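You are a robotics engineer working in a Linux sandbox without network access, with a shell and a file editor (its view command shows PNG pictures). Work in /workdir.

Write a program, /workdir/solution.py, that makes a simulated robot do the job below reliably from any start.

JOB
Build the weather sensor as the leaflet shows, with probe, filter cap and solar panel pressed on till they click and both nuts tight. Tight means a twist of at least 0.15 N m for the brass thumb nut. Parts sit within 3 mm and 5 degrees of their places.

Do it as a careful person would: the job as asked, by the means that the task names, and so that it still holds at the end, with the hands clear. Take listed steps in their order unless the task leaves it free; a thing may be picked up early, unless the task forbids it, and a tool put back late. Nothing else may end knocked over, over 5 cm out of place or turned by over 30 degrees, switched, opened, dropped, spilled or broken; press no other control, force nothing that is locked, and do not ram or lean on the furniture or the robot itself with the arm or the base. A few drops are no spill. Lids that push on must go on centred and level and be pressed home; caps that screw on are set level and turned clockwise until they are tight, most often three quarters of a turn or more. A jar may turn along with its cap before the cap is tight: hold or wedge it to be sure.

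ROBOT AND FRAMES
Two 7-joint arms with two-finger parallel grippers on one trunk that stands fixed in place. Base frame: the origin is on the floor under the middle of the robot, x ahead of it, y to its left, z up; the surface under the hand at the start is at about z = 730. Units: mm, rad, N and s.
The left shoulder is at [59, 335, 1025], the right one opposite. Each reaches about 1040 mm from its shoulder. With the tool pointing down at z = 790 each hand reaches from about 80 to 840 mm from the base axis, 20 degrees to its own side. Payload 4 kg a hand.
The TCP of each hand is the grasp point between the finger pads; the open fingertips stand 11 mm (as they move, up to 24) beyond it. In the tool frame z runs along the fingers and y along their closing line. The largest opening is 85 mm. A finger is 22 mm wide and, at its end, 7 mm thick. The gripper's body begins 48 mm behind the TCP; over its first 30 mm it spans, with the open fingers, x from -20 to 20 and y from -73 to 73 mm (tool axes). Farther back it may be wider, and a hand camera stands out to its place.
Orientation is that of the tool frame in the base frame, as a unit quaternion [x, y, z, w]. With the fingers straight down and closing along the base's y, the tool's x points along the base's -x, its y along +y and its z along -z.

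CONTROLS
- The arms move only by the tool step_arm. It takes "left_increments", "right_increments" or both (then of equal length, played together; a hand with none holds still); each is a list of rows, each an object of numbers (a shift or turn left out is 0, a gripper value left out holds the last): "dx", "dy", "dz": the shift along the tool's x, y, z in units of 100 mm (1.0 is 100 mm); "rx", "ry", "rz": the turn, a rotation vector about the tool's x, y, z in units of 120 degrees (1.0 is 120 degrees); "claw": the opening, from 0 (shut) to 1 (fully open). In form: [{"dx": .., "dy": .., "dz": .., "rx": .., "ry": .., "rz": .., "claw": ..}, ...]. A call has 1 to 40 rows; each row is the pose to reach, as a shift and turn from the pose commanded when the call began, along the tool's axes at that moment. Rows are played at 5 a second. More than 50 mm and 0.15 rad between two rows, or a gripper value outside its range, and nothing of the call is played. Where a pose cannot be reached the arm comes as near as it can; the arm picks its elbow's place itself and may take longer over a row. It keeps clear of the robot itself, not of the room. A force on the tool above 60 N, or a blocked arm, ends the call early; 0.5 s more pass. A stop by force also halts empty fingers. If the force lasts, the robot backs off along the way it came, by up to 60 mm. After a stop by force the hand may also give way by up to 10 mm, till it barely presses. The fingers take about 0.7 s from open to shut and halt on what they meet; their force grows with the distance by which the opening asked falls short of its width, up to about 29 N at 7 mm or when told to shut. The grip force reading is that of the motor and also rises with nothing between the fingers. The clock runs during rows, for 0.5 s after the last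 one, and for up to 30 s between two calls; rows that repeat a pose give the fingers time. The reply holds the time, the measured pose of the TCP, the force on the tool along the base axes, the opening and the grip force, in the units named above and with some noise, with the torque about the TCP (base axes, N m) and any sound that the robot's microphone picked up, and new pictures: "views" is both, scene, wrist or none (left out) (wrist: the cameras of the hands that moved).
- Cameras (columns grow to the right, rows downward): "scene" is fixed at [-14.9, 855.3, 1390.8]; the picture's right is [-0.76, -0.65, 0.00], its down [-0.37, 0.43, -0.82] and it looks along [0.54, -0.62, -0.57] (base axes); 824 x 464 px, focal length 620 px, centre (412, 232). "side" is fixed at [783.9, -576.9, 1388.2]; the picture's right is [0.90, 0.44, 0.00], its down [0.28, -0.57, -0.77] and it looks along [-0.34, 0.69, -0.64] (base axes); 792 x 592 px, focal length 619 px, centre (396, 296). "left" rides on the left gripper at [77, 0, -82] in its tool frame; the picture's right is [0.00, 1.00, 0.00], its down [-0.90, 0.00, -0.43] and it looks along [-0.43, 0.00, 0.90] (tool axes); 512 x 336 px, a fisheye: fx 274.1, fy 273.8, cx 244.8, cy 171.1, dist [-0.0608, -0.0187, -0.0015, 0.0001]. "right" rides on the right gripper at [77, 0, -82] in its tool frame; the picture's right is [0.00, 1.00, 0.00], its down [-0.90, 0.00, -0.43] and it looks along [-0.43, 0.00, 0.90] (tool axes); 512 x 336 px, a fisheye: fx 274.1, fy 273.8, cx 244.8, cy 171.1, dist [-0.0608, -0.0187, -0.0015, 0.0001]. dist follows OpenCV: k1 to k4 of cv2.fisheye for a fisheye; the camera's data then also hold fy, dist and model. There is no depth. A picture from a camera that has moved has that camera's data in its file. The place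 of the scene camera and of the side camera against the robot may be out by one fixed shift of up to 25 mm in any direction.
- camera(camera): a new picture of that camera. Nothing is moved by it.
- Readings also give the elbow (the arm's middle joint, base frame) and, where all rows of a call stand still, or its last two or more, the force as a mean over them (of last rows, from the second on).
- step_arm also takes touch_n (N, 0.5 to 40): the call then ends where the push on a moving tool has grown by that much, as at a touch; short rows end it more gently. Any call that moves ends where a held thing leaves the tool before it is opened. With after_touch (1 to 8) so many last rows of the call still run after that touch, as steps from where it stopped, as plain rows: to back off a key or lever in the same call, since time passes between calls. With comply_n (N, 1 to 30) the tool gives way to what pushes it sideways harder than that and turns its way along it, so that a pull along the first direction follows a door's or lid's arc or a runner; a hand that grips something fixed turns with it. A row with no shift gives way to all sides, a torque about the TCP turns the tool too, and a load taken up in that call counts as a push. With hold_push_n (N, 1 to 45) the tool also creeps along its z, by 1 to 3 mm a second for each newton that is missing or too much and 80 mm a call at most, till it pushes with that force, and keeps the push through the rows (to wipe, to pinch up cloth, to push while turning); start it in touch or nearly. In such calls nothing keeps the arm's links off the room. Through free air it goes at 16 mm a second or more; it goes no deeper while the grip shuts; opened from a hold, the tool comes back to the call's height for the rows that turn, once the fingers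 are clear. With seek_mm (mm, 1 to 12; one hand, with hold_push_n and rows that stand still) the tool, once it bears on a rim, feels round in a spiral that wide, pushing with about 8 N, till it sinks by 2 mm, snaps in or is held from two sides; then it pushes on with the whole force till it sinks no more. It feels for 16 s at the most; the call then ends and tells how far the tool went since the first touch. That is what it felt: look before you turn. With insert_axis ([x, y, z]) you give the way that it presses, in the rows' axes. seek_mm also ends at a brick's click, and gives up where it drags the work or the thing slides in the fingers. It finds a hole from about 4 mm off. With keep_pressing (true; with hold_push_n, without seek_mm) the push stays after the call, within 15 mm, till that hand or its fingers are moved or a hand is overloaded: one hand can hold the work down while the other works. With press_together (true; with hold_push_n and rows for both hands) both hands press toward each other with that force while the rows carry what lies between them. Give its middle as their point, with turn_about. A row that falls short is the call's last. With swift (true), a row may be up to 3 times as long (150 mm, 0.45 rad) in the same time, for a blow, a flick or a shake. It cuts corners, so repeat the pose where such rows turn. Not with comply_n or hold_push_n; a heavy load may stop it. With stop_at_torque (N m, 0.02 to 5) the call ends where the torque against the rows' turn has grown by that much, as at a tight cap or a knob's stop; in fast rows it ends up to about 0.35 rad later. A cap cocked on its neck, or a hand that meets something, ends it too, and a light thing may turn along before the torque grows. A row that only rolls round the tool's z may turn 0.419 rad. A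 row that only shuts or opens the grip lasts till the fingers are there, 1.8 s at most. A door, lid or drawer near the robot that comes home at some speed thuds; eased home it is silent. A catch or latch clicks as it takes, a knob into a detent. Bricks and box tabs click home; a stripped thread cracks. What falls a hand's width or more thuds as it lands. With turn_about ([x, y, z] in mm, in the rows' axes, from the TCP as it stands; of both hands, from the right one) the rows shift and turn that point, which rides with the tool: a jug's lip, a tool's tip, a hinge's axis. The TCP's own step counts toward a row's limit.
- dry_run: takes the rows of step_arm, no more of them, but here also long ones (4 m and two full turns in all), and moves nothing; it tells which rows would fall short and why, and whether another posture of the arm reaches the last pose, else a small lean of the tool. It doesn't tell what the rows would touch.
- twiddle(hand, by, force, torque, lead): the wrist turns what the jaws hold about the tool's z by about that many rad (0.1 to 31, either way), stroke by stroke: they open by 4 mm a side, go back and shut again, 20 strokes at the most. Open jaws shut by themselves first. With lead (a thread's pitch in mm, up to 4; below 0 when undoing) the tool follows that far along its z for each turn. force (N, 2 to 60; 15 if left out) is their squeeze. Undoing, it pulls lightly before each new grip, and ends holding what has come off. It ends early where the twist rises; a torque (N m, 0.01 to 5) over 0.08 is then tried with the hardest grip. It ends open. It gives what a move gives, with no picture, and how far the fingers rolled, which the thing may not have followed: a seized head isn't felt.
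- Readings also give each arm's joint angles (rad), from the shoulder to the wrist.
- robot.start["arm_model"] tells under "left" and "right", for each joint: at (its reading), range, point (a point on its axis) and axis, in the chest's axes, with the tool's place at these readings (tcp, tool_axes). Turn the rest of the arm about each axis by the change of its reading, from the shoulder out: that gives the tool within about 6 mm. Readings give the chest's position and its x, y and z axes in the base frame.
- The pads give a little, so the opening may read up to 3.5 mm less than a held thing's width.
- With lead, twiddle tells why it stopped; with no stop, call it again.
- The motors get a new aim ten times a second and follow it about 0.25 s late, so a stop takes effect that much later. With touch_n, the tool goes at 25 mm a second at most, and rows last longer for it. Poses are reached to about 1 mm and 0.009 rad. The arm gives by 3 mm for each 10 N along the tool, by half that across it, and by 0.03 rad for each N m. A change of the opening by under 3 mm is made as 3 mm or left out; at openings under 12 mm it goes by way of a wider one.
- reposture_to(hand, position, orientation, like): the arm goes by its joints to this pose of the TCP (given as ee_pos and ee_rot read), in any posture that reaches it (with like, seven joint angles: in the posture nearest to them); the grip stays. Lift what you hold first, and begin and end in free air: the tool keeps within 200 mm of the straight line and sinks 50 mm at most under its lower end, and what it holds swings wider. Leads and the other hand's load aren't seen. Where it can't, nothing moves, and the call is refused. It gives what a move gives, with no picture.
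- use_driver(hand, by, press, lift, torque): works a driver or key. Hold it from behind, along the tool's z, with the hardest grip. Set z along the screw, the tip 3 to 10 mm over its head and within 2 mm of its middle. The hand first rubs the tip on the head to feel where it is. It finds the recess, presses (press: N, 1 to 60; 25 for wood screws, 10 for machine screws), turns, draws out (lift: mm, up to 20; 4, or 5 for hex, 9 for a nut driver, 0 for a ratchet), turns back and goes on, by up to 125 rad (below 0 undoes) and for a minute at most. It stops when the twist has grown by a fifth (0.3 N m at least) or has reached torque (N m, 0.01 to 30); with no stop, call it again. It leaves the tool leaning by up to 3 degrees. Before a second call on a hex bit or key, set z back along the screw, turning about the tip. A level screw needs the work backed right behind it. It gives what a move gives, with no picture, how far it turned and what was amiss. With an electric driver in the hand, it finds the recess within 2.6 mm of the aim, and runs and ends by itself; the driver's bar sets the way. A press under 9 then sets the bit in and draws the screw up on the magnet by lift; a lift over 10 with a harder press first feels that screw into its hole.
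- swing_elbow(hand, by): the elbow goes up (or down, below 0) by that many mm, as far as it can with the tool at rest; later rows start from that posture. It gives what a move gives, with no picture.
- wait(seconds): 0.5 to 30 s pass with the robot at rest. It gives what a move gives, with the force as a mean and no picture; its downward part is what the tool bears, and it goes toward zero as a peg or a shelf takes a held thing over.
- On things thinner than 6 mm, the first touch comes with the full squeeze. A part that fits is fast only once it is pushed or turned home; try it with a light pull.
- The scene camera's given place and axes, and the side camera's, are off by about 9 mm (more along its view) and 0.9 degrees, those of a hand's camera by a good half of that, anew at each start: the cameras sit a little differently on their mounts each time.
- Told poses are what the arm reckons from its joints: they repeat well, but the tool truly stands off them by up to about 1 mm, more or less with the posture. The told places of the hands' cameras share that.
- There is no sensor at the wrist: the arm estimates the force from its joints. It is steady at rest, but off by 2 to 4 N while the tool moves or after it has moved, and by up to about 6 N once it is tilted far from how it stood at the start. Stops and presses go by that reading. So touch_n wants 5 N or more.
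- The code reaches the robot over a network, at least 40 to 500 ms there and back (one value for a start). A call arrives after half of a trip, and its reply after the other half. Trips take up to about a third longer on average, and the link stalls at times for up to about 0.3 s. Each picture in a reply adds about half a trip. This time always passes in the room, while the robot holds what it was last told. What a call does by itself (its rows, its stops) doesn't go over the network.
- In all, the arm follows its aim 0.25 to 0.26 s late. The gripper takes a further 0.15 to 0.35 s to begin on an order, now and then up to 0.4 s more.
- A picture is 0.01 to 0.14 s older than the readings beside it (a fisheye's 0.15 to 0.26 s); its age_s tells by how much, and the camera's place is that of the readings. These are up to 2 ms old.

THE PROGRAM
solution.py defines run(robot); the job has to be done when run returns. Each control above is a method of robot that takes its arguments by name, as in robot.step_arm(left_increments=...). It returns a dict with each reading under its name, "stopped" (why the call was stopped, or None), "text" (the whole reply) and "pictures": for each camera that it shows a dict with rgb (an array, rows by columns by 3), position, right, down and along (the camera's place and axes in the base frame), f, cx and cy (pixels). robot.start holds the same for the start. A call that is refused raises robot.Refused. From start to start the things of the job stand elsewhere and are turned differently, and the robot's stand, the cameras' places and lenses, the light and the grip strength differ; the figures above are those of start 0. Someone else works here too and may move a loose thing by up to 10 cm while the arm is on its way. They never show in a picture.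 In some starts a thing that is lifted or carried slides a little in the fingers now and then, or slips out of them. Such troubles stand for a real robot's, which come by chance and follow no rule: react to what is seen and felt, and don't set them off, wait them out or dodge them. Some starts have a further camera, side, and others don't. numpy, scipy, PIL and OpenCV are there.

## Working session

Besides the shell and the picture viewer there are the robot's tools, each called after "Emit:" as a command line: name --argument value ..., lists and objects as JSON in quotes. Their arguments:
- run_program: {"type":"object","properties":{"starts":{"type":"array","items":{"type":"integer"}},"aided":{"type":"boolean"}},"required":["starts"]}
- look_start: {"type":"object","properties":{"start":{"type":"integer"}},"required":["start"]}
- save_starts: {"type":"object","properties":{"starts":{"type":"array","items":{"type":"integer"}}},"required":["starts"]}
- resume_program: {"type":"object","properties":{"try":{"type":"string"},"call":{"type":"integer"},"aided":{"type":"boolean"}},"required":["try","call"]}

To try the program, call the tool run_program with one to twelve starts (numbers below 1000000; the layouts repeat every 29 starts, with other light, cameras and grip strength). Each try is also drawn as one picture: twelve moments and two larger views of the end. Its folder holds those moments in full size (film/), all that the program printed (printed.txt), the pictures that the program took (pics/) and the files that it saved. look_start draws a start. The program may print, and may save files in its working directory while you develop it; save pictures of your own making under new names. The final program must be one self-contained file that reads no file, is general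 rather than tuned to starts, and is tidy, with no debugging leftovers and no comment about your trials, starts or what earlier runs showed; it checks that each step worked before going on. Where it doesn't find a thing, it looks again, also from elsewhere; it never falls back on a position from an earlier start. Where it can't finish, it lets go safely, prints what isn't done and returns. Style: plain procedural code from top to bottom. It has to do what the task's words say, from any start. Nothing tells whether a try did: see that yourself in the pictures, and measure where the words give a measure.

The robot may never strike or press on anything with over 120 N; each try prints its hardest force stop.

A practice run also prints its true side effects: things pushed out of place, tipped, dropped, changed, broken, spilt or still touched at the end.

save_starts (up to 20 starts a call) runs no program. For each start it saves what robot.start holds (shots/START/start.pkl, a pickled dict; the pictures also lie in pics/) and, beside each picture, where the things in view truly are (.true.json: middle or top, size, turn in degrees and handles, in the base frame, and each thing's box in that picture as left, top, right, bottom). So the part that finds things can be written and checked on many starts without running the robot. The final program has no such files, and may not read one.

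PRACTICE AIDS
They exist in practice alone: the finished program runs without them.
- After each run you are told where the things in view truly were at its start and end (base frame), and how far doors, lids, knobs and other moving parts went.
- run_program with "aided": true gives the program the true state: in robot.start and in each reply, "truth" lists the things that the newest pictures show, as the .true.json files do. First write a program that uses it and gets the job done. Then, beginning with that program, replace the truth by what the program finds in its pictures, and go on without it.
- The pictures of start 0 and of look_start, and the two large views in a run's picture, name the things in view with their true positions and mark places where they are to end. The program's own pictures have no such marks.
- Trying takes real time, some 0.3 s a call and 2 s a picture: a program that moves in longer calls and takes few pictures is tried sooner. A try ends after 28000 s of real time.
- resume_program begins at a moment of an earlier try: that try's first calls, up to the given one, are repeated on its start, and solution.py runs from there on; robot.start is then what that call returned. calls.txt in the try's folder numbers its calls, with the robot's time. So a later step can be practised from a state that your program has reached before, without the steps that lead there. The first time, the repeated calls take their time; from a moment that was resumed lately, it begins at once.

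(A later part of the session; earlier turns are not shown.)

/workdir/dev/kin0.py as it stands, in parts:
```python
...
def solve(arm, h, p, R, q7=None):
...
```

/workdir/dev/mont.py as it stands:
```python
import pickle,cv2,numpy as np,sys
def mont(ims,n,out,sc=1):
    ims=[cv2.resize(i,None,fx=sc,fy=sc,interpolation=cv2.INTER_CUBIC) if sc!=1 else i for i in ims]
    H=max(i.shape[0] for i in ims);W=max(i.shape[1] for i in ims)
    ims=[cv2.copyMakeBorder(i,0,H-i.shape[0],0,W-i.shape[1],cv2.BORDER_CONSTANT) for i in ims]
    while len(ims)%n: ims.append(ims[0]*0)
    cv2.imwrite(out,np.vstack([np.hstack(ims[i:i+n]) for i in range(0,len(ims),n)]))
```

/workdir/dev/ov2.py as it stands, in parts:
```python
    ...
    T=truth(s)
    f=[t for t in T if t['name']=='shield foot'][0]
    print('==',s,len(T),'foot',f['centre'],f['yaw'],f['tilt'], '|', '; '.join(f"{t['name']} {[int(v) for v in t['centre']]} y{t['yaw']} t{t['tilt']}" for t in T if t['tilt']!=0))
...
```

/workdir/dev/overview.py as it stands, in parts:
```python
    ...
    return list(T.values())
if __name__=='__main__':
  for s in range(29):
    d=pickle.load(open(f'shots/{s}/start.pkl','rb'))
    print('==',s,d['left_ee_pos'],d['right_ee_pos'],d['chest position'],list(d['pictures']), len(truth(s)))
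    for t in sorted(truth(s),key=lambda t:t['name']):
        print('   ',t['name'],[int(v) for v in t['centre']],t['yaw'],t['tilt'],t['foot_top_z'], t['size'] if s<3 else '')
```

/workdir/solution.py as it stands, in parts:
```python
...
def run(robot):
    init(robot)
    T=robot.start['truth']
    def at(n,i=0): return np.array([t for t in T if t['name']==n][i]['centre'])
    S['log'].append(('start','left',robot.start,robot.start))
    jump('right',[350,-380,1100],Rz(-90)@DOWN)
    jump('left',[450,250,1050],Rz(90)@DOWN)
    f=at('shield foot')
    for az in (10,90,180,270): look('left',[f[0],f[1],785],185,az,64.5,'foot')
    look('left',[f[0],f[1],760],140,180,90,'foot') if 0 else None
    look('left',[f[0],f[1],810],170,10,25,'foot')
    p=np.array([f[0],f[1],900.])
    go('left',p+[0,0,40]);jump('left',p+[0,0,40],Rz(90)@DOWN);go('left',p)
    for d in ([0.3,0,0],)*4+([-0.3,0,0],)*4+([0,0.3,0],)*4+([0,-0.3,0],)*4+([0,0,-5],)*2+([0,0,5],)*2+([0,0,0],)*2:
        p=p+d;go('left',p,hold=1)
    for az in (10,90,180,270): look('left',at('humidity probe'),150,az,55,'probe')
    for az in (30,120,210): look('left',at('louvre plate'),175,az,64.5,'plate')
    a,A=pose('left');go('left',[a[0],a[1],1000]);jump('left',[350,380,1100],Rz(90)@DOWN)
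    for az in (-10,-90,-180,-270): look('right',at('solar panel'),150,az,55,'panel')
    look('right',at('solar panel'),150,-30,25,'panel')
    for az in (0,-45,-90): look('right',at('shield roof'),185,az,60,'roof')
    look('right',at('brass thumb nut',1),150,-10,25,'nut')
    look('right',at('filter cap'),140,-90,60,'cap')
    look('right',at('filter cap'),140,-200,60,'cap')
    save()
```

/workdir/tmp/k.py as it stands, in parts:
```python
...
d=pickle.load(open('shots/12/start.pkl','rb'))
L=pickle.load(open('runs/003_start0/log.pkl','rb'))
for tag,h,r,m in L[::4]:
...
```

```bash
cd /workdir; ls runs; cut -c1-220 runs/*_start7/printed.txt | head -70; grep -h "skip\|refus" runs/*_start[27]/printed.txt
```

```text
003_start0
004_start2
004_start7
jump right [ 350 -380 1100] err [-0.8 -0.6  0.6] [ 0.      0.     -0.0028] dq [ 0.11 -0.    0.11  0.    0.01  0.   -0.01] t 2.8 3.4 []
jump left [ 450  250 1050] err [ 0.4 -0.2 -0.2] [ 0.0028 -0.     -0.0028] dq [ 0. -0.  0. -0. -0.  0.  0.] t 8.8 6.6 []
jump left [610. 185. 940.] err [ 0.31 -0.16 -0.1 ] [ 0.0018  0.0022 -0.0023] dq [-0.03  0.   -0.06 -0.01  0.04  0.   -0.03] t 13.5 6.0 []
go left [610.5 184.6 870.1] err [-0.39 -0.06 -0.06] [ 0.0018  0.0022 -0.0023] t 15.1 None [0.7, 0.0, 0.2] 85.3
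real 3.123784303665161
go left [610.1 184.5 940. ] err [-0.7  0.3  0.2] [ 0.002   0.0002 -0.0023] t 16.3 None [2.2, 0.2, -0.4] 85.3
jump left [613. 182. 940.] err [-0.3  -0.15 -0.2 ] [-0.0014  0.0014  0.    ] dq [ 0. -0.  0.  0. -0. -0.  0.] t 21.2 5.8 []
go left [613.  182.4 870.1] err [ 0.   -0.25  0.24] [-0.0014  0.0014 -0.0028] t 22.6 None [2.1, -0.9, 0.6] 85.3
real 3.6789815425872803
go left [613.  182.2 940. ] err [-0.1 -0.2  1. ] [-0.0028  0.     -0.0028] t 23.9 None [1.5, -0.1, -1.1] 85.3
jump left [616. 185. 940.] err [0.25 0.4  0.1 ] [-0.002  0.    -0.002] dq [-0.   -0.    0.    0.   -0.   -0.    0.01] t 29.3 5.8 []
go left [615.6 185.  870.1] err [-0.25  0.1  -0.26] [-0.002  0.    -0.002] t 30.8 None [0.3, -1.4, 0.6] 85.3
real 3.379646062850952
go left [615.3 185.1 940. ] err [0.2 0.  0.9] [-0.002 -0.002 -0.002] t 32.0 None [0.1, -0.5, -2.5] 85.3
jump left [613. 188. 940.] err [ 0.1  -0.15 -0.2 ] [-0.     -0.0028 -0.0014] dq [-0.   -0.   -0.    0.    0.01 -0.   -0.  ] t 37.5 5.9 []
go left [613.  187.6 870.1] err [0.3  0.15 0.04] [ 0.0014 -0.0014 -0.0014] t 39.0 None [0.9, -2.2, -1.3] 85.3
real 3.4350080490112305
go left [613.3 187.7 940. ] err [-0.6 -0.2  0.5] [-0.     -0.0028 -0.0014] t 40.2 None [-0.1, -1.0, 0.6] 85.3
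jump left [571. 178. 940.] err [-0.17 -0.02  0.2 ] [-0.0033 -0.0014  0.0009] dq [-0.02 -0.   -0.03  0.    0.02  0.01 -0.02] t 50.3 10.5 []
go left [571.2 177.6 867.7] err [ 0.43 -0.22  0.04] [-0.005  -0.0034  0.0002] t 52.1 None [0.9, -3.0, 2.0] 85.3
real 3.745751142501831
go left [613. 185. 940.] err [-0.6 -0.2  0.8] [-0.0011  0.0033 -0.0003] t 53.6 None [-0.8, -1.6, -0.8] 85.3
jump left [613. 185. 940.] err [0.4 0.1 0. ] [ 0.0042 -0.0014  0.    ] dq [-0.    0.   -0.01 -0.    0.01 -0.   -0.01] t 58.0 4.8 []
go left [613. 185. 900.] err [-0.3  0.2  0.1] [ 0.0057 -0.0028 -0.0028] t 59.1 None [1.3, 0.7, 0.8] 85.3
go left [613.3 185.  900. ] err [-0.5  0.2  0.3] [ 0.0042 -0.0014  0.    ] t 60.2 None [1.4, 0.7, 0.9] 85.3
go left [613.6 185.  900. ] err [ 0.1 -0.3  0.2] [ 0.0042 -0.0014 -0.0028] t 61.3 None [-0.1, -0.2, 1.2] 85.3
go left [613.9 185.  900. ] err [-0.2 -0.2  0.3] [ 0.0042 -0.0014  0.    ] t 62.4 None [-0.2, -0.2, 1.2] 85.3
go left [614.2 185.  900. ] err [-0.5 -0.2  0.3] [ 0.0042 -0.0014  0.    ] t 63.6 None [-0.1, -0.2, 1.2] 85.3
go left [613.9 185.  900. ] err [-0.2 -0.2  0.3] [ 0.0042 -0.0014  0.    ] t 64.7 None [-0.1, -0.1, 1.2] 85.3
go left [613.6 185.  900. ] err [ 0.1 -0.2  0.3] [ 0.0042 -0.0014  0.    ] t 65.8 None [-0.2, -0.1, 1.2] 85.3
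go left [613.3 185.  900. ] err [ 0.4 -0.2  0.3] [ 0.0042 -0.0014  0.    ] t 66.9 None [-0.2, -0.1, 1.2] 85.3
go left [613. 185. 900.] err [0.  0.  0.5] [ 0.0042 -0.0014  0.    ] t 68.0 None [0.1, -0.7, 0.9] 85.3
go left [613.  185.3 900. ] err [ 0.  -0.3  0.4] [ 0.0042 -0.0014  0.    ] t 69.1 None [0.1, -0.9, 0.9] 85.3
go left [613.  185.6 900. ] err [ 0.  -0.6  0.4] [ 0.0042 -0.0014  0.    ] t 70.2 None [0.0, -0.8, 0.9] 85.3
go left [613.  185.9 900. ] err [0.3 0.3 0.4] [ 0.0042 -0.0014  0.    ] t 71.3 None [0.1, -1.2, -0.4] 85.3
go left [613.  186.2 900. ] err [ 0.3 -0.1  0.4] [ 0.0042 -0.0014  0.    ] t 72.4 None [0.0, -1.2, -0.4] 85.3
go left [613.  185.9 900. ] err [0.3 0.2 0.4] [ 0.0042 -0.0014  0.    ] t 73.5 None [0.1, -1.1, -0.4] 85.3
go left [613.  185.6 900. ] err [0.3 0.5 0.4] [ 0.0042 -0.0014  0.    ] t 74.7 None [0.0, -1.1, -0.4] 85.3
go left [613.  185.3 900. ] err [-0.4  0.   0.3] [ 0.0057 -0.0028 -0.0028] t 75.8 None [0.6, -0.8, 0.6] 85.3
go left [613. 185. 900.] err [-0.3  0.4  0.3] [ 0.0042 -0.0014  0.    ] t 76.8 None [0.6, -0.7, 0.6] 85.3
go left [613. 185. 895.] err [-0.2  0.1  0. ] [ 0.0057 -0.0028 -0.0028] t 78.0 None [-1.3, 1.3, 2.1] 85.3
go left [613. 185. 890.] err [0.  0.2 0.1] [ 0.0042 -0.0014  0.    ] t 79.0 None [1.0, -0.2, 0.4] 85.3
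go left [613. 185. 895.] err [-0.2  0.  -0.1] [ 0.0042 -0.0014  0.    ] t 80.1 None [0.0, -0.3, -2.7] 85.3
go left [613. 185. 900.] err [0.  0.2 0.1] [ 0.0042 -0.0014  0.    ] t 81.2 None [0.3, -0.6, -1.2] 85.3
go left [613. 185. 900.] err [-0.2  0.2 -0.2] [ 0.0042 -0.0014 -0.0028] t 82.4 None [0.3, -0.6, -1.2] 85.3
go left [613. 185. 900.] err [-0.2  0.2 -0.1] [ 0.0042 -0.0014  0.    ] t 83.5 None [0.3, -0.7, -1.2] 85.3
go left [612.8 185.2 940. ] err [-0.2  0.  -0.2] [-0.     -0.0028 -0.0028] t 84.4 None [0.6, -1.0, 0.8] 85.3
skip left [484. 375. 940.] [-0.1   0.29  0.    1.9   0.02  0.79  3.05] 8.65190702803502e-07
jump left [481. 378. 940.] err [-0.5   0.39  0.4 ] [-0.0016 -0.0028 -0.0002] dq [-0. -0. -0.  0.  0. -0.  0.] t 86.8 2.5 []
go left [481.  377.5 806.8] err [-0.1  -0.21  0.32] [-0.0001 -0.0013 -0.0015] t 88.5 None [0.3, -0.8, -0.3] 85.3
real 3.730078935623169
go left [480.9 377.3 940. ] err [-0.5 -0.1  0.7] [-0.0001 -0.0013 -0.0015] t 90.0 None [0.7, 0.7, -1.1] 85.3
jump left [477. 374. 940.] err [0.11 0.3  0.  ] [-0.0003 -0.0017 -0.004 ] dq [ 0.01 -0.    0.02  0.   -0.01 -0.    0.01] t 94.9 5.2 []
go left [477.5 374.  806.8] err [-0.29 -0.2  -0.58] [-0.0003 -0.0017 -0.004 ] t 96.6 None [0.0, 2.6, -1.0] 85.3
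real 3.496213912963867
go left [477.2 373.8 940. ] err [-0.1  0.5  0.6] [ 0.0017 -0.0077 -0.0042] t 98.0 None [1.2, -1.7, -1.9] 85.3
jump left [481. 370. 940.] err [ 0.2   0.11 -0.1 ] [-0.0012  0.      0.    ] dq [ 0.  0.  0. -0. -0.  0.  0.] t 102.8 5.2 []
go left [481.  370.5 806.8] err [ 0.3  -0.19  0.02] [-0.0026  0.0014 -0.0001] t 104.5 None [0.3, -0.6, 0.7] 85.3
real 3.6402792930603027
go left [481.3 370.3 940. ] err [-0.2 -0.1  0.5] [ 0.0001  0.0013 -0.0015] t 106.0 None [0.5, 0.5, 0.0] 85.3
jump left [615. 361. 940.] err [-0.02  0.23 -0.3 ] [-0.0019 -0.0005  0.0047] dq [-0.02  0.   -0.04 -0.    0.03 -0.   -0.02] t 118.2 12.4 []
go left [614.5 360.9 828. ] err [-0.22 -0.18 -0.23] [-0.0019 -0.0005  0.0047] t 119.9 None [2.5, -0.3, -0.6] 85.3
real 3.6671152114868164
go left [614.3 360.7 940. ] err [ 0.2 -0.3  0.1] [-0.0019 -0.0005  0.0022] t 121.3 None [1.4, -1.2, 0.5] 85.3
jump left [612. 362. 940.] err [0.17 0.18 0.1 ] [0.0003 0.0045 0.0017] dq [-0.01  0.   -0.02 -0.    0.01  0.   -0.01] t 126.7 5.4 []
go left [612.1 361.5 828. ] err [-0.12  0.28  0.18] [0.0003 0.0045 0.0017] t 128.4 None [1.1, -0.8, -0.6] 85.3
real 3.711550712585449
go left [612.  361.8 940. ] err [0.  0.2 0.3] [-0.0017  0.001   0.0017] t 129.8 None [1.4, -0.9, -0.7] 85.3
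jump left [611. 359. 940.] err [ 0.02 -0.32  0.2 ] [-0.0019 -0.0005 -0.0016] dq [ 0.01 -0.    0.02  0.   -0.02 -0.    0.01] t 135.2 5.7 []
go left [611.5 359.1 828. ] err [ 0.32 -0.02 -0.33] [-0.0019 -0.0005 -0.0016] t 136.9 None [-0.6, -0.6, 0.1] 85.3
skip right [ 739. -221.  940.] [ 0.15  1.41  0.   -0.3  -0.03  2.18 -0.16] 0.11302731954087723
skip right [697.  -8. 940.] [ 0.5   1.31  0.   -0.1   0.08  1.91  1.89] 0.020115255791965943
skip right [704.  -6. 940.] [ 0.49  1.4   0.   -0.3   0.07  2.06  1.11] 0.09664023984051805
skip left [484. 375. 940.] [-0.1   0.29  0.    1.9   0.02  0.79  3.05] 8.65190702803502e-07
skip right [ 804. -137.  940.] [ 0.28  1.4   0.   -0.3   0.07  1.88  2.71] 0.06697795970603584
skip right [ 801. -140.  940.] [ 0.31  1.42  0.   -0.3   0.16  2.04  1.32] 0.23118862768978488
skip right [ 797. -136.  940.] [ 0.24  1.43  0.   -0.3  -0.04  2.13 -0.26] 0.3260016402857725
skip right [ 801. -132.  940.] [ 0.19  1.41  0.   -0.3  -0.16  1.97 -1.83] 0.16066624019894554
skip right [744.  85. 940.] [ 0.56  1.42  0.   -0.3   0.04  1.92  2.6 ] 0.23011951414091084
skip right [746.  92. 940.] [ 0.58  1.42  0.   -0.3   0.07  1.96  1.81] 0.29136486980577136
skip right [753.  94. 940.] [ 0.57  1.43  0.   -0.3   0.06  2.    1.02] 0.36481586449355274
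```

```bash
cd /workdir; cat > dev/vis0.py <<'E'
import math, pickle
import numpy as np, cv2
from scipy.spatial.transform import Rotation as Rot

def frame(at=(0,0,0), turn=np.eye(3)):
    T=np.eye(4);T[:3,:3]=turn;T[:3,3]=at;return T
def spin(axis,deg):
    return cv2.Rodrigues(np.eye(3)['xyz'.index(axis)]*math.radians(deg))[0]
def place(T,p): return np.asarray(p)@T[:3,:3].T+T[:3,3]
def nudge(T,d): return T@frame(d[:3],cv2.Rodrigues(np.array(d[3:],float))[0])
inv=np.linalg.inv
def solid(shape,z0,z1,low,high=None,x=0,trim=0,rim=False):
    low=np.broadcast_to(low,2)/2; high=low if high is None else np.broadcast_to(high,2)/2
    return dict(shape=shape,z=(z0,z1),low=low,high=high,x=x,trim=trim,rim=rim)
def outline(s,half,z,n=24):
    if s['shape']=='box': c=np.array([[1,1],[-1,1],[-1,-1],[1,-1]])
    else:
        a=np.arange(n)*2*np.pi/n;c=np.c_[np.cos(a),np.sin(a)]
    return np.c_[c*half+[s['x'],0],np.full(len(c),z)]
def line(a,b,n,trim=0):
    L=np.linalg.norm(b-a);t=(b-a)/L
    k=trim+(np.arange(n)+.5)/n*(L-2*trim)
    return np.c_[a+k[:,None]*t,np.tile(t,(n,1))]
def edges(model,eye):
    out=[]
    for s in model:
        rings=[outline(s,s['low'],s['z'][0]),outline(s,s['high'],s['z'][1])]
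        for r in rings[1:] if s['rim'] else rings:
            if s['shape']=='box':
                out+=[line(r[i-1],r[i],10,s['trim']+1) for i in range(4)]
            else:
                t=np.roll(r,-1,0)-np.roll(r,1,0);out.append(np.c_[r,t/np.linalg.norm(t,axis=1)[:,None]])
        if s['rim'] or s['trim']:continue
        if s['shape']=='box': out+=[line(a,b,4) for a,b in zip(*rings)]
        else:
            e=eye[:2]-[s['x'],0];d=np.linalg.norm(e)
            if d>s['low'][0]:
                for sg in(-1,1):
                    a=math.atan2(e[1],e[0])+sg*math.acos(s['low'][0]/d);c=np.array([math.cos(a),math.sin(a)])
                    out.append(line(np.r_[c*s['low']+[s['x'],0],s['z'][0]],np.r_[c*s['high']+[s['x'],0],s['z'][1]],10))
            else: out+=[out[-1][:1]*0+[s['x'],0,np.mean(s['z']),1,0,0]]*20
    return np.vstack(out)
def planes(model):
    out=[]
    for s in model:
        if s['rim']:continue
        a,b=outline(s,s['low'],s['z'][0],12),outline(s,s['high'],s['z'][1],12)
        n=np.cross(np.roll(a,-1,0)-a,b-a);n/=np.linalg.norm(n,axis=1)[:,None]
        P=np.c_[n,(n*a).sum(1)];P=np.tile(P,(12//len(P),1))
        out.append(np.vstack([P,[0,0,-1,-s['z'][0]],[0,0,1,s['z'][1]]]))
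    return np.array(out)
def hidden(PL,eye,pts,eps=0.15):
    de=PL[...,:3]@eye-PL[...,3]+eps
    dp=np.einsum('spk,nk->nsp',PL[...,:3],pts)-PL[...,3]+eps
    t=de/(de-dp+1e-12)
    tin=np.where((de>0),np.where(dp>0,2,t),0).max(2)
    tout=np.where((de<=0)&(dp>0),t,1).min(2)
    return (tin<tout).any(1)
def project(pic,v):
    r=np.hypot(v[...,0],v[...,1])+1e-9;th=np.arctan2(r,v[...,2]);k=pic['dist'];t2=np.minimum(th,1.3)**2
    s=th*(1+t2*(k[0]+t2*(k[1]+t2*(k[2]+t2*k[3]))))/r
    return np.stack([pic['cx']+pic['f']*s*v[...,0],pic['cy']+pic['fy']*s*v[...,1]],-1)
def sample(im,uv):
    uv=uv.astype(np.float32)
    return cv2.remap(im,uv[...,0],uv[...,1],cv2.INTER_CUBIC,borderMode=cv2.BORDER_REPLICATE)
def search(pic,u,n,reach):
    if 'soft' not in pic: pic['soft']=cv2.GaussianBlur(pic['rgb'].astype(np.float32),(0,0),0.7)
    k=np.arange(-reach-1,reach+1.01,0.5);t=n[:,::-1]*[1,-1]
    prof=sum(sample(pic['soft'],u[:,None]+k[:,None]*n[:,None]+o*t[:,None]) for o in(-1,0,1))/3
    g=np.linalg.norm(prof[:,2:]-prof[:,:-2],axis=2);k=k[2:-2]
    a,b,c=g[:,:-2],g[:,1:-1],g[:,2:]
    sc=np.where((b>=a)&(b>c)&(b>6),b/(b+15)*np.exp(-0.5*(k/reach)**2),0)
    i=sc.argmax(1);j=np.arange(len(u));a,b,c=a[j,i],b[j,i],c[j,i]
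    ok=sc[j,i]>0
    return np.where(ok,k[i]+0.25*(a-c)/(a-2*b+c-1e-9),0),np.where(ok,b/(b+15),0)
def toolpose(m,h): return frame(m[h+'_ee_pos'],Rot.from_quat(m[h+'_ee_rot']).as_matrix())
def campose(c):
    U,_,V=np.linalg.svd(np.c_[c['right'],c['down'],c['along']]);return frame(c['position'],U@V)
MOUNT=frame([77,0,-82],np.array([[0,1,0],[-.9025,0,-.4307],[-.4307,0,.9025]]).T)
def fingers(w):
    tip=np.interp(w,[0,20,40,60,85],[24.3,24,22.3,18.7,11])
    return planes([solid('box',tip-45,tip+2,(18,26),x=s*(w/2+7)) for s in(-1,1)]+[solid('box',-60,tip-36,(70,42),x=s*(w/2+28)) for s in(-1,1)])
def seen(model,T,pic,C,tool,w=85):
    eye=place(inv(T),C[:3,3]);E=edges(model,eye)
    M=inv(C)@T;u=project(pic,place(M,E[:,:3]));t=project(pic,place(M,E[:,:3]+0.1*E[:,3:]))-u
    t/=np.linalg.norm(t,axis=1)[:,None]+1e-12;n=t[:,::-1]*[1,-1]
    ok=~hidden(planes(model),eye,E[:,:3])&(u>3).all(1)&(u<[508,332]).all(1)&(np.hypot(u[:,0]-pic['cx'],u[:,1]-pic['cy'])<262)
    G=inv(tool@frame(turn=spin('z',90)))
    ok&=~hidden(fingers(w),place(G,C[:3,3]),place(G@T,E[:,:3]))
    return E,u,n,ok
def overlay(pic,items,sc=4,pad=15):
    U=np.vstack(items);x0,y0=np.maximum(U.min(0)-pad,0).astype(int);x1,y1=(U.max(0)+pad).astype(int)
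    im=cv2.resize(np.ascontiguousarray(pic['rgb'][y0:y1,x0:x1,::-1]),None,fx=sc,fy=sc,interpolation=cv2.INTER_CUBIC)
    for p in U: cv2.circle(im,tuple((((p-[x0,y0]+.5)*sc-.5)*16).astype(int)),18,(0,0,255),-1,cv2.LINE_AA,4)
    return im
E
cat > dev/measure.py <<'E'
import sys;sys.path.insert(0,'dev')
from vis0 import *
from mont import mont
D=dict(fb=8,fw=88,fwz=11,fx=34,fbd=12,fbz=28,frd=5,fsa=21,fsb=19,fsz=20,fsw=2,
 pz0=1.5,pd=92,pz=13,pca=42,pcb=60,pcz=22,pcw=2.5,ph=6.6,px=34,
 rz0=1.5,rd=100,rz=15,rca=20,rcb=32,rcz=25.5,rcw=1.6,rh=6.6,
 qa=16,qb=14,qz=8,qd=16,qz2=32,qt=10,qz3=43,
 cd=16,cz=19,nd=22,nz=4,nh=5.5,sd=12.5,sh=6.4,lz=16,la=16,lb=28,nz2=14,sz=18,lz2=22,pw=112,rw=124)
def models(D):
    globals().update(D)
    return {'shield foot':[solid('box',0,fb,116,trim=10),solid('box',fb,fwz,fw,trim=6),solid('box',fwz,fsz,(fsa,fsb)),solid('box',0,fsz,(fsa-2*fsw,fsb-2*fsw),rim=True)]+[s for x in(-fx,fx) for s in(solid('round',fwz,fbz,fbd,x=x),solid('round',fbz,103,frd,x=x))],
    'louvre plate':[solid('box',0,pz0,pw,trim=1),solid('box',pz0,pz,pw,pd),solid('box',pz,pcz,(pca,pcb)),solid('box',0,pcz,(pca-2*pcw,pcb-2*pcw),rim=True)]+[solid('round',0,pz,ph,x=x,rim=True) for x in(-px,px)],
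    'shield roof':[solid('box',0,rz0,rw,trim=1),solid('box',rz0,rz,rw,rd),solid('box',rz,rcz,(rca,rcb)),solid('box',0,rcz,(rca-2*rcw,rcb-2*rcw),rim=True)]+[solid('round',0,rz,rh,x=x,rim=True) for x in(-px,px)],
    'humidity probe':[solid('box',0,qz,(qa,qb)),solid('round',qz,qz2,qd),solid('round',qz2,qz3,qt)],
    'filter cap':[solid('round',0,cz,cd)],
    'brass thumb nut':[solid('round',nz,nz2,nd),solid('round',0,nz2,nh,rim=True)],
    'louvre spacer':[solid('round',0,sz,sd),solid('round',0,sz,sh,rim=True)],
    'solar panel':[solid('box',0,lz,(la,lb)),solid('box',lz,lz2,(40,70))]}
def bundle(run,h,use,free,D):
    L=pickle.load(open(run+'/log.pkl','rb'));TR=[t for t in L[0][2]['truth'] if t['tilt']==0]
    V=[(r['pictures'][h],toolpose(m,h) if use=='tool' else campose(r['pictures'][h])@inv(MOUNT),tag) for tag,hh,r,m in L[1:] if hh==h]
    T0=[frame([*t['centre'][:2],t['foot_top_z'][0]],spin('z',t['yaw'])) for t in TR]
    x=np.zeros(6+4*len(TR)+6*len(V)+len(free));nv=6+4*len(TR);nd_=nv+6*len(V)
    sig=np.r_[[5]*3,[.02]*3,[1,1,.3,.02]*len(TR),([.3]*3+[.001]*3)*len(V),[2]*len(free)]
    def unpack(x):
        return (nudge(MOUNT,x[:6]),[nudge(T,[*x[6+4*i:9+4*i],0,0,x[9+4*i]]) for i,T in enumerate(T0)],[nudge(v[1],x[nv+6*i:nv+6*i+6]) for i,v in enumerate(V)],{**D,**{k:D[k]+x[nd_+i] for i,k in enumerate(free)}})
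    for it,reach in enumerate((12,10,8,6,5,4,3,3,3,2,2,2,2,2)):
        mo,TT,tools,DD=unpack(x);MM=models(DD);H=np.diag(1/sig**2);g=-x/sig**2;res=[]
        if it<4:H[nv:,nv:]*=1e4
        MD=[models({**DD,k:DD[k]+.05}) for k in free]
        for vi,(pic,_,tag) in enumerate(V):
            C=tools[vi]@mo
            for i,t in enumerate(TR):
                if np.linalg.norm(TT[i][:3,3]-C[:3,3])>260:continue
                E,u,n,ok=seen(MM[t['name']],TT[i],pic,C,tools[vi])
                if ok.sum()<10:continue
                P,u,n=E[ok,:3],u[ok],n[ok];d,w=search(pic,u,n,reach);res+=list(d[w>.5])
                w=w/(1+(d/(reach/4))**2)**2/0.5**2
                J=np.zeros((len(P),len(x)));f=lambda C,T,P:((project(pic,place(inv(C)@T,P))-u)*n).sum(1)
                for k in range(6):
                    e=np.eye(6)[k]*1e-4
                    J[:,k]=f(nudge(C,e),TT[i],P)/1e-4;J[:,nv+6*vi+k]=f(nudge(tools[vi],e)@mo,TT[i],P)/1e-4
                    if k not in(3,4):J[:,6+4*i+min(k,3)]=f(C,nudge(TT[i],e),P)/1e-4
                eye=place(inv(TT[i]),C[:3,3])
                if it>=4:
                  for k,m in enumerate(MD):
                    if str(m[t['name']])!=str(MM[t['name']]):J[:,nd_+k]=f(C,TT[i],edges(m[t['name']],eye)[ok,:3])/.05
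                H+=J.T@(J*w[:,None]);g+=J.T@(w*d)
        x+=np.linalg.solve(H,g)
    mo,TT,tools,DD=unpack(x);sd_=np.sqrt(np.diag(inv(H)))
    print(run,h,use,'mount',(mo[:3,3]-MOUNT[:3,3]).round(2),np.degrees(x[3:6]).round(2),'res',np.median(np.abs(res)).round(3),'view rms',np.sqrt((x[nv:nd_].reshape(-1,6)**2).mean(0)).round(4))
    print('  '.join(f"{t['name'].split()[-1]} {(TT[i][:3,3]-T0[i][:3,3]).round(1)}" for i,t in enumerate(TR) if sd_[6+4*i]<.5))
    print('  '.join(f'{k}={DD[k]:.2f}' for i,k in enumerate(free) if sd_[nd_+i]<.3))
    return V,TR,mo,TT,tools,DD
if __name__=='__main__':
    ims=[]
    for run in('runs/004_start2','runs/004_start7'):
        for h in('left','right'):
            bundle(run,h,'tool',list(D),D)
            V,TR,mo,TT,tools,DD=bundle(run,h,'cam',list(D),D);MM=models(DD)
            if run[-1]=='2':
              for vi,(pic,_,tag) in enumerate(V):
                C=tools[vi]@mo
                i=min([i for i,t in enumerate(TR) if tag in t['name']],key=lambda i:np.linalg.norm(TT[i][:3,3]-C[:3,3]))
                E,u,n,ok=seen(MM[TR[i]['name']],TT[i],pic,C,tools[vi])
                ims.append(overlay(pic,[u[ok]],sc=460/(np.ptp(u[ok],axis=0).max()+30)))
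    pickle.dump(ims,open('tmp/ims.pkl','wb'));print(len(ims))
    mont([ims[i] for i in(0,1,4,5,6,7,9,12,14,15,16,17)],4,'tmp/a.png')
E
time python3 dev/measure.py
```

```text
runs/004_start2 left tool mount [1.97 1.18 1.75] [-0.01 -0.77 -0.22] res 0.17 view rms [0.1736 0.1221 0.0925 0.0003 0.0002 0.0003]
foot [ 1.   0.4 -0.4]  plate [0.3 0.5 0.1]  spacer [ 0.6  0.3 -0. ]  spacer [0.3 0.5 0.2]  plate [0.1 0.3 0.2]  spacer [0.5 0.3 0.1]  plate [-0.4  0.6 -0.1]  roof [-0.3  0.5  0. ]  probe [0.3 0.3 0.1]
fb=8.45  fw=88.16  fwz=11.47  fx=33.96  fbd=12.54  fbz=30.37  frd=5.17  fsa=20.66  fsb=17.51  fsz=20.45  fsw=0.04  pz0=2.92  pd=87.86  pz=13.34  pca=42.50  pcb=60.97  pcz=22.32  pcw=2.56  ph=6.66  px=33.99  rca=18.78  rcb=30.36  rcw=-0.03  rh=5.99  qa=16.09  qb=12.51  qd=15.98  qz2=28.91  qt=9.67  qz3=41.08  sd=12.75  sh=5.94  sz=17.92  pw=112.21  rw=124.19
runs/004_start2 left cam mount [2.14 1.25 1.56] [-0.02 -0.79 -0.25] res 0.176 view rms [0.169  0.1686 0.1316 0.0003 0.0002 0.0004]
foot [ 1.8  0.9 -0.5]  plate [1.1 0.9 0.3]  spacer [ 1.5  0.6 -0. ]  spacer [1.2 1.  0.2]  plate [1.1 0.9 0.2]  spacer [1.4 0.9 0.2]  plate [ 0.4  1.1 -0.2]  roof [0.5 1.1 0. ]  probe [ 1.1  0.8 -0.1]
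fb=8.60  fw=88.14  fwz=11.61  fx=33.96  fbd=12.55  fbz=30.34  frd=5.02  fsa=20.67  fsb=17.50  fsz=20.58  fsw=0.04  pz0=2.74  pd=87.88  pz=13.16  pca=43.61  pcb=60.92  pcz=22.16  pcw=2.54  ph=6.67  px=33.99  rca=18.77  rcb=30.33  rcw=-0.03  rh=6.00  qa=16.25  qb=12.35  qd=15.87  qz2=28.99  qt=9.57  qz3=41.12  sd=12.74  sh=5.93  sz=17.93  pw=112.19  rw=124.12
runs/004_start2 right tool mount [ 4.13 -0.5  -2.49] [-0.    0.18 -0.03] res 0.213 view rms [0.139  0.0959 0.1133 0.0003 0.0002 0.0005]
foot [ 0.5 -0.3  0.1]  spacer [-0.3  0.3  0. ]  spacer [0.  0.3 0. ]  spacer [ 0.2 -0.1  0.1]  roof [-0.8  0.2 -0.2]  cap [0.1 0.1 0.1]  nut [ 0.2 -0.2 -0. ]  nut [-0.3 -0.   0. ]  panel [ 0.9  0.  -0.2]
fw=87.89  px=33.90  rz0=3.07  rz=13.39  rca=18.70  rcb=29.90  rcz=24.54  rcw=0.03  rh=5.75  cd=15.90  cz=20.27  nd=23.46  nh=5.73  sd=12.50  sh=5.44  sz=17.70  rw=124.41
runs/004_start2 right cam mount [ 4.13 -0.64 -3.11] [-0.04  0.23 -0.06] res 0.239 view rms [0.1482 0.1679 0.155  0.0002 0.0002 0.0004]
foot [ 0.6 -0.1  0.1]  spacer [-0.1  0.6  0.1]  spacer [ 0.1  0.6 -0.1]  spacer [0.3 0.3 0.2]  spacer [-3.9  0.4 -0.1]  roof [-0.6  0.4 -0.2]  cap [0.2 0.4 0.2]  nut [ 0.5 -0.  -0. ]  nut [-0.2  0.3  0. ]  panel [ 1.1  0.2 -0.2]
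fw=87.91  px=33.95  rz0=2.95  rz=13.26  rca=18.72  rcb=29.93  rcz=24.44  rcw=0.02  rh=5.76  cd=15.88  cz=20.26  nd=23.44  nh=5.64  sd=12.47  sh=5.32  sz=17.56  rw=124.53Traceback (most recent call last):
  File "/workdir/dev/measure.py", line 66, in <module>
    ims.append(overlay(pic,[u[ok]],sc=460/(np.ptp(u[ok],axis=0).max()+30)))
                                           ~~~~~~^^^^^^^^^^^^^^
    return _methods._ptp(a, axis=axis, out=out, **kwargs)
           ~~~~~~~~~~~~~^^^^^^^^^^^^^^^^^^^^^^^^^^^^^^^^^
    umr_maximum(a, axis, None, out, keepdims),
    ~~~~~~~~~~~^^^^^^^^^^^^^^^^^^^^^^^^^^^^^^
ValueError: zero-size array to reduction operation maximum which has no identity

real	1m22.252s
user	2m29.487s
sys	0m0.271s
```

View /workdir/tmp/a.png

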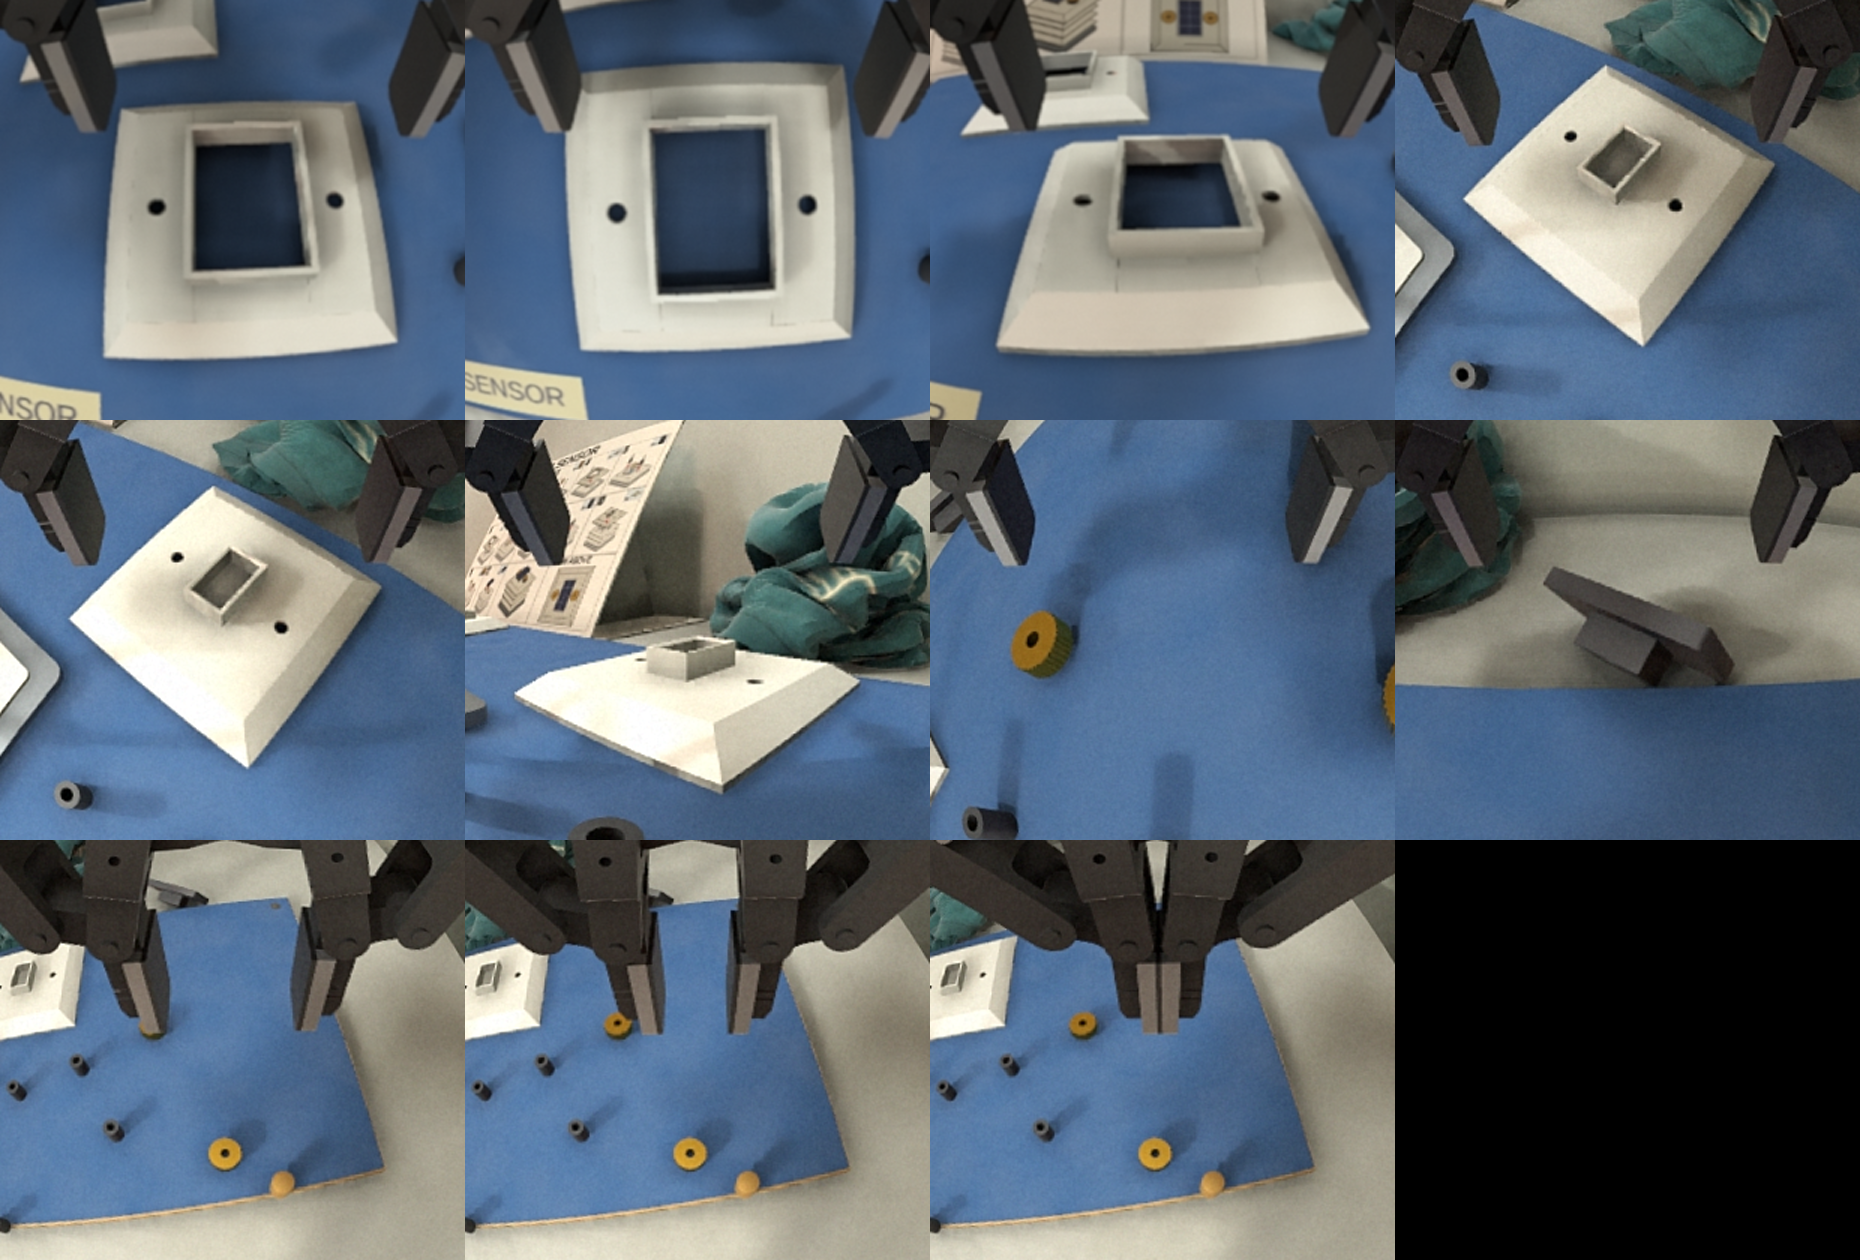

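```bash
cd /workdir; export OPENBLAS_NUM_THREADS=1; cat > dev/measure2.py <<'E'
import sys;sys.path.insert(0,'dev')
from measure import *
D.update(fb=8,fwz=11,fbd=12.5,fbz=30,fsa=20.7,fsb=17.5,fsz=20,fsw=1.8,pz0=2.8,pd=88,pz=13.2,pca=43,pcb=61,pcz=22.2,rca=18.7,rcb=30.3,rcw=1.8,rh=6,qb=12.5,qz2=29,qz3=41,qt=9.6,rz0=2.9,rz=13.3,rcz=24.5,nd=23,sh=5.9)
ims=[]
for run in('runs/004_start2',):
    for h in('left','right'):
        V,TR,mo,TT,tools,DD=bundle(run,h,'tool',[k for k in D if k not in('fsw','rcw')],D);MM=models(DD)
        for vi,(pic,_,tag) in enumerate(V):
            C=tools[vi]@mo
            i=min([i for i,t in enumerate(TR) if tag in t['name']],key=lambda i:np.linalg.norm(TT[i][:3,3]-tools[vi][:3,3]))
            E,u,n,ok=seen(MM[TR[i]['name']],TT[i],pic,C,tools[vi])
            print(len(ims),tag,ok.sum(),end='; ')
            ims.append(overlay(pic,[u[ok]],sc=460/(np.ptp(u[ok],axis=0).max()+30)))
mont([ims[i] for i in(1,4,5,6,7,9,12,14,15,16,17,18)],4,'tmp/a.png')
E
time python3 dev/measure2.py
```

```text
runs/004_start2 left tool mount [2.01 1.12 1.77] [-0.03 -0.75 -0.21] res 0.152 view rms [0.1653 0.1283 0.0823 0.0003 0.0002 0.0003]
foot [ 1.   0.4 -0.4]  plate [0.2 0.5 0.1]  spacer [ 0.6  0.3 -0. ]  spacer [0.3 0.5 0.2]  plate [0.1 0.3 0.1]  spacer [0.5 0.3 0.1]  plate [-0.1  0.4  0. ]  roof [-0.2  0.5  0.1]  probe [0.2 0.2 0. ]
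fb=8.44  fw=88.15  fwz=11.45  fx=33.95  fbd=12.56  fbz=30.52  frd=5.29  fsa=20.67  fsb=17.48  fsz=20.40  pz0=3.00  pd=87.85  pz=13.41  pca=45.14  pcb=61.06  pcz=22.43  pcw=2.64  ph=6.67  px=34.00  rca=18.81  rcb=30.33  rh=6.01  qa=15.72  qb=12.42  qz=0.90  qd=15.79  qt=9.08  qz3=37.23  sd=12.74  sh=5.93  sz=17.92  pw=112.20  rw=124.34
0 foot 435; 1 foot 408; 2 foot 419; 3 foot 412; 4 foot 432; 5 probe 147; 6 probe 156; 7 probe 151; 8 probe 155; 9 plate 306; 10 plate 306; 11 plate 306; runs/004_start2 right tool mount [ 4.16 -0.33 -2.61] [-0.03  0.13 -0.06] res 0.228 view rms [1.772e-01 1.994e-01 2.035e-01 4.000e-04 2.000e-04 4.000e-04]
foot [ 0.5 -0.3  0. ]  spacer [-0.2  0.5  0. ]  spacer [-0.5  1.  -0.4]  spacer [-0.1  0.   0.3]  roof [-0.8  0.1 -0.2]  cap [0.1 0.1 0.2]  nut [ 0.1 -0.3  0. ]  nut [-0.3 -0.   0. ]  panel [ 0.7 -0.1 -0.1]
fw=87.89  px=33.91  rz0=3.18  rz=13.50  rca=18.69  rcb=29.89  rcz=24.64  rh=5.73  cd=15.89  cz=20.28  nd=23.44  nh=5.77  sd=12.51  sh=5.22  sz=17.31  rw=124.49
12 panel 72; 13 panel 72; 14 panel 72; 15 panel 82; 16 roof 296; 17 nut 82; 18 cap 57; 19 cap 58; 
real	0m39.637s
user	0m38.706s
sys	0m0.141s
```

View /workdir/tmp/a.png

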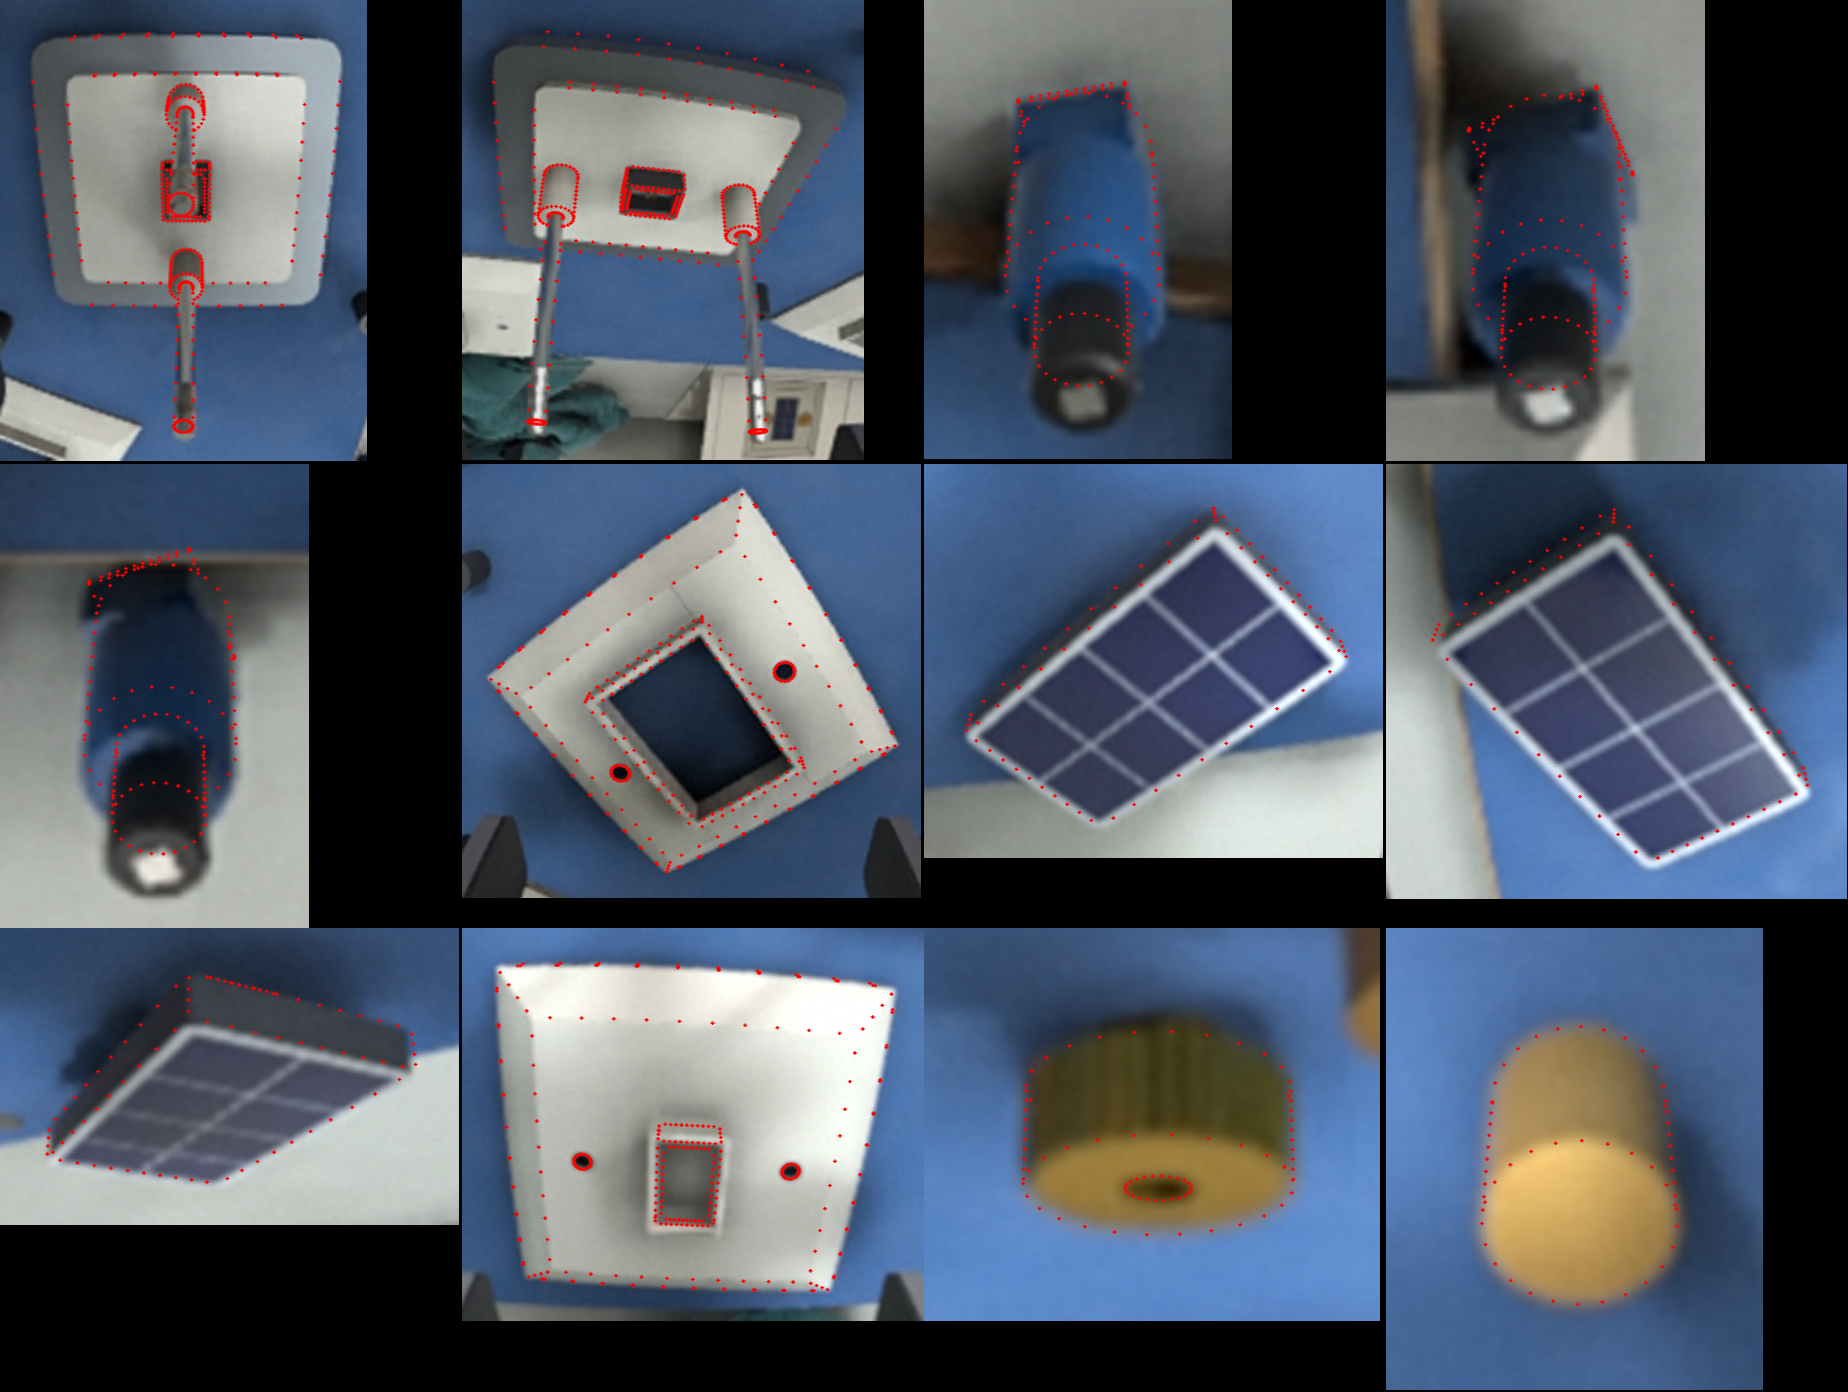

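```bash
cd /workdir; python3 -c "
import sys;sys.path.insert(0,'dev')
from mont import *
ims=[]
for s in range(1,29):
    d=pickle.load(open(f'shots/{s}/start.pkl','rb'))
    im=np.ascontiguousarray(d['pictures']['left' if s%2 else 'right']['rgb'][60:300,40:512,::-1]);cv2.putText(im,str(s),(5,20),0,.7,(0,0,255),2)
    ims.append(im)
mont(ims,4,'tmp/a.png')
"
```

```text
(no output)
```

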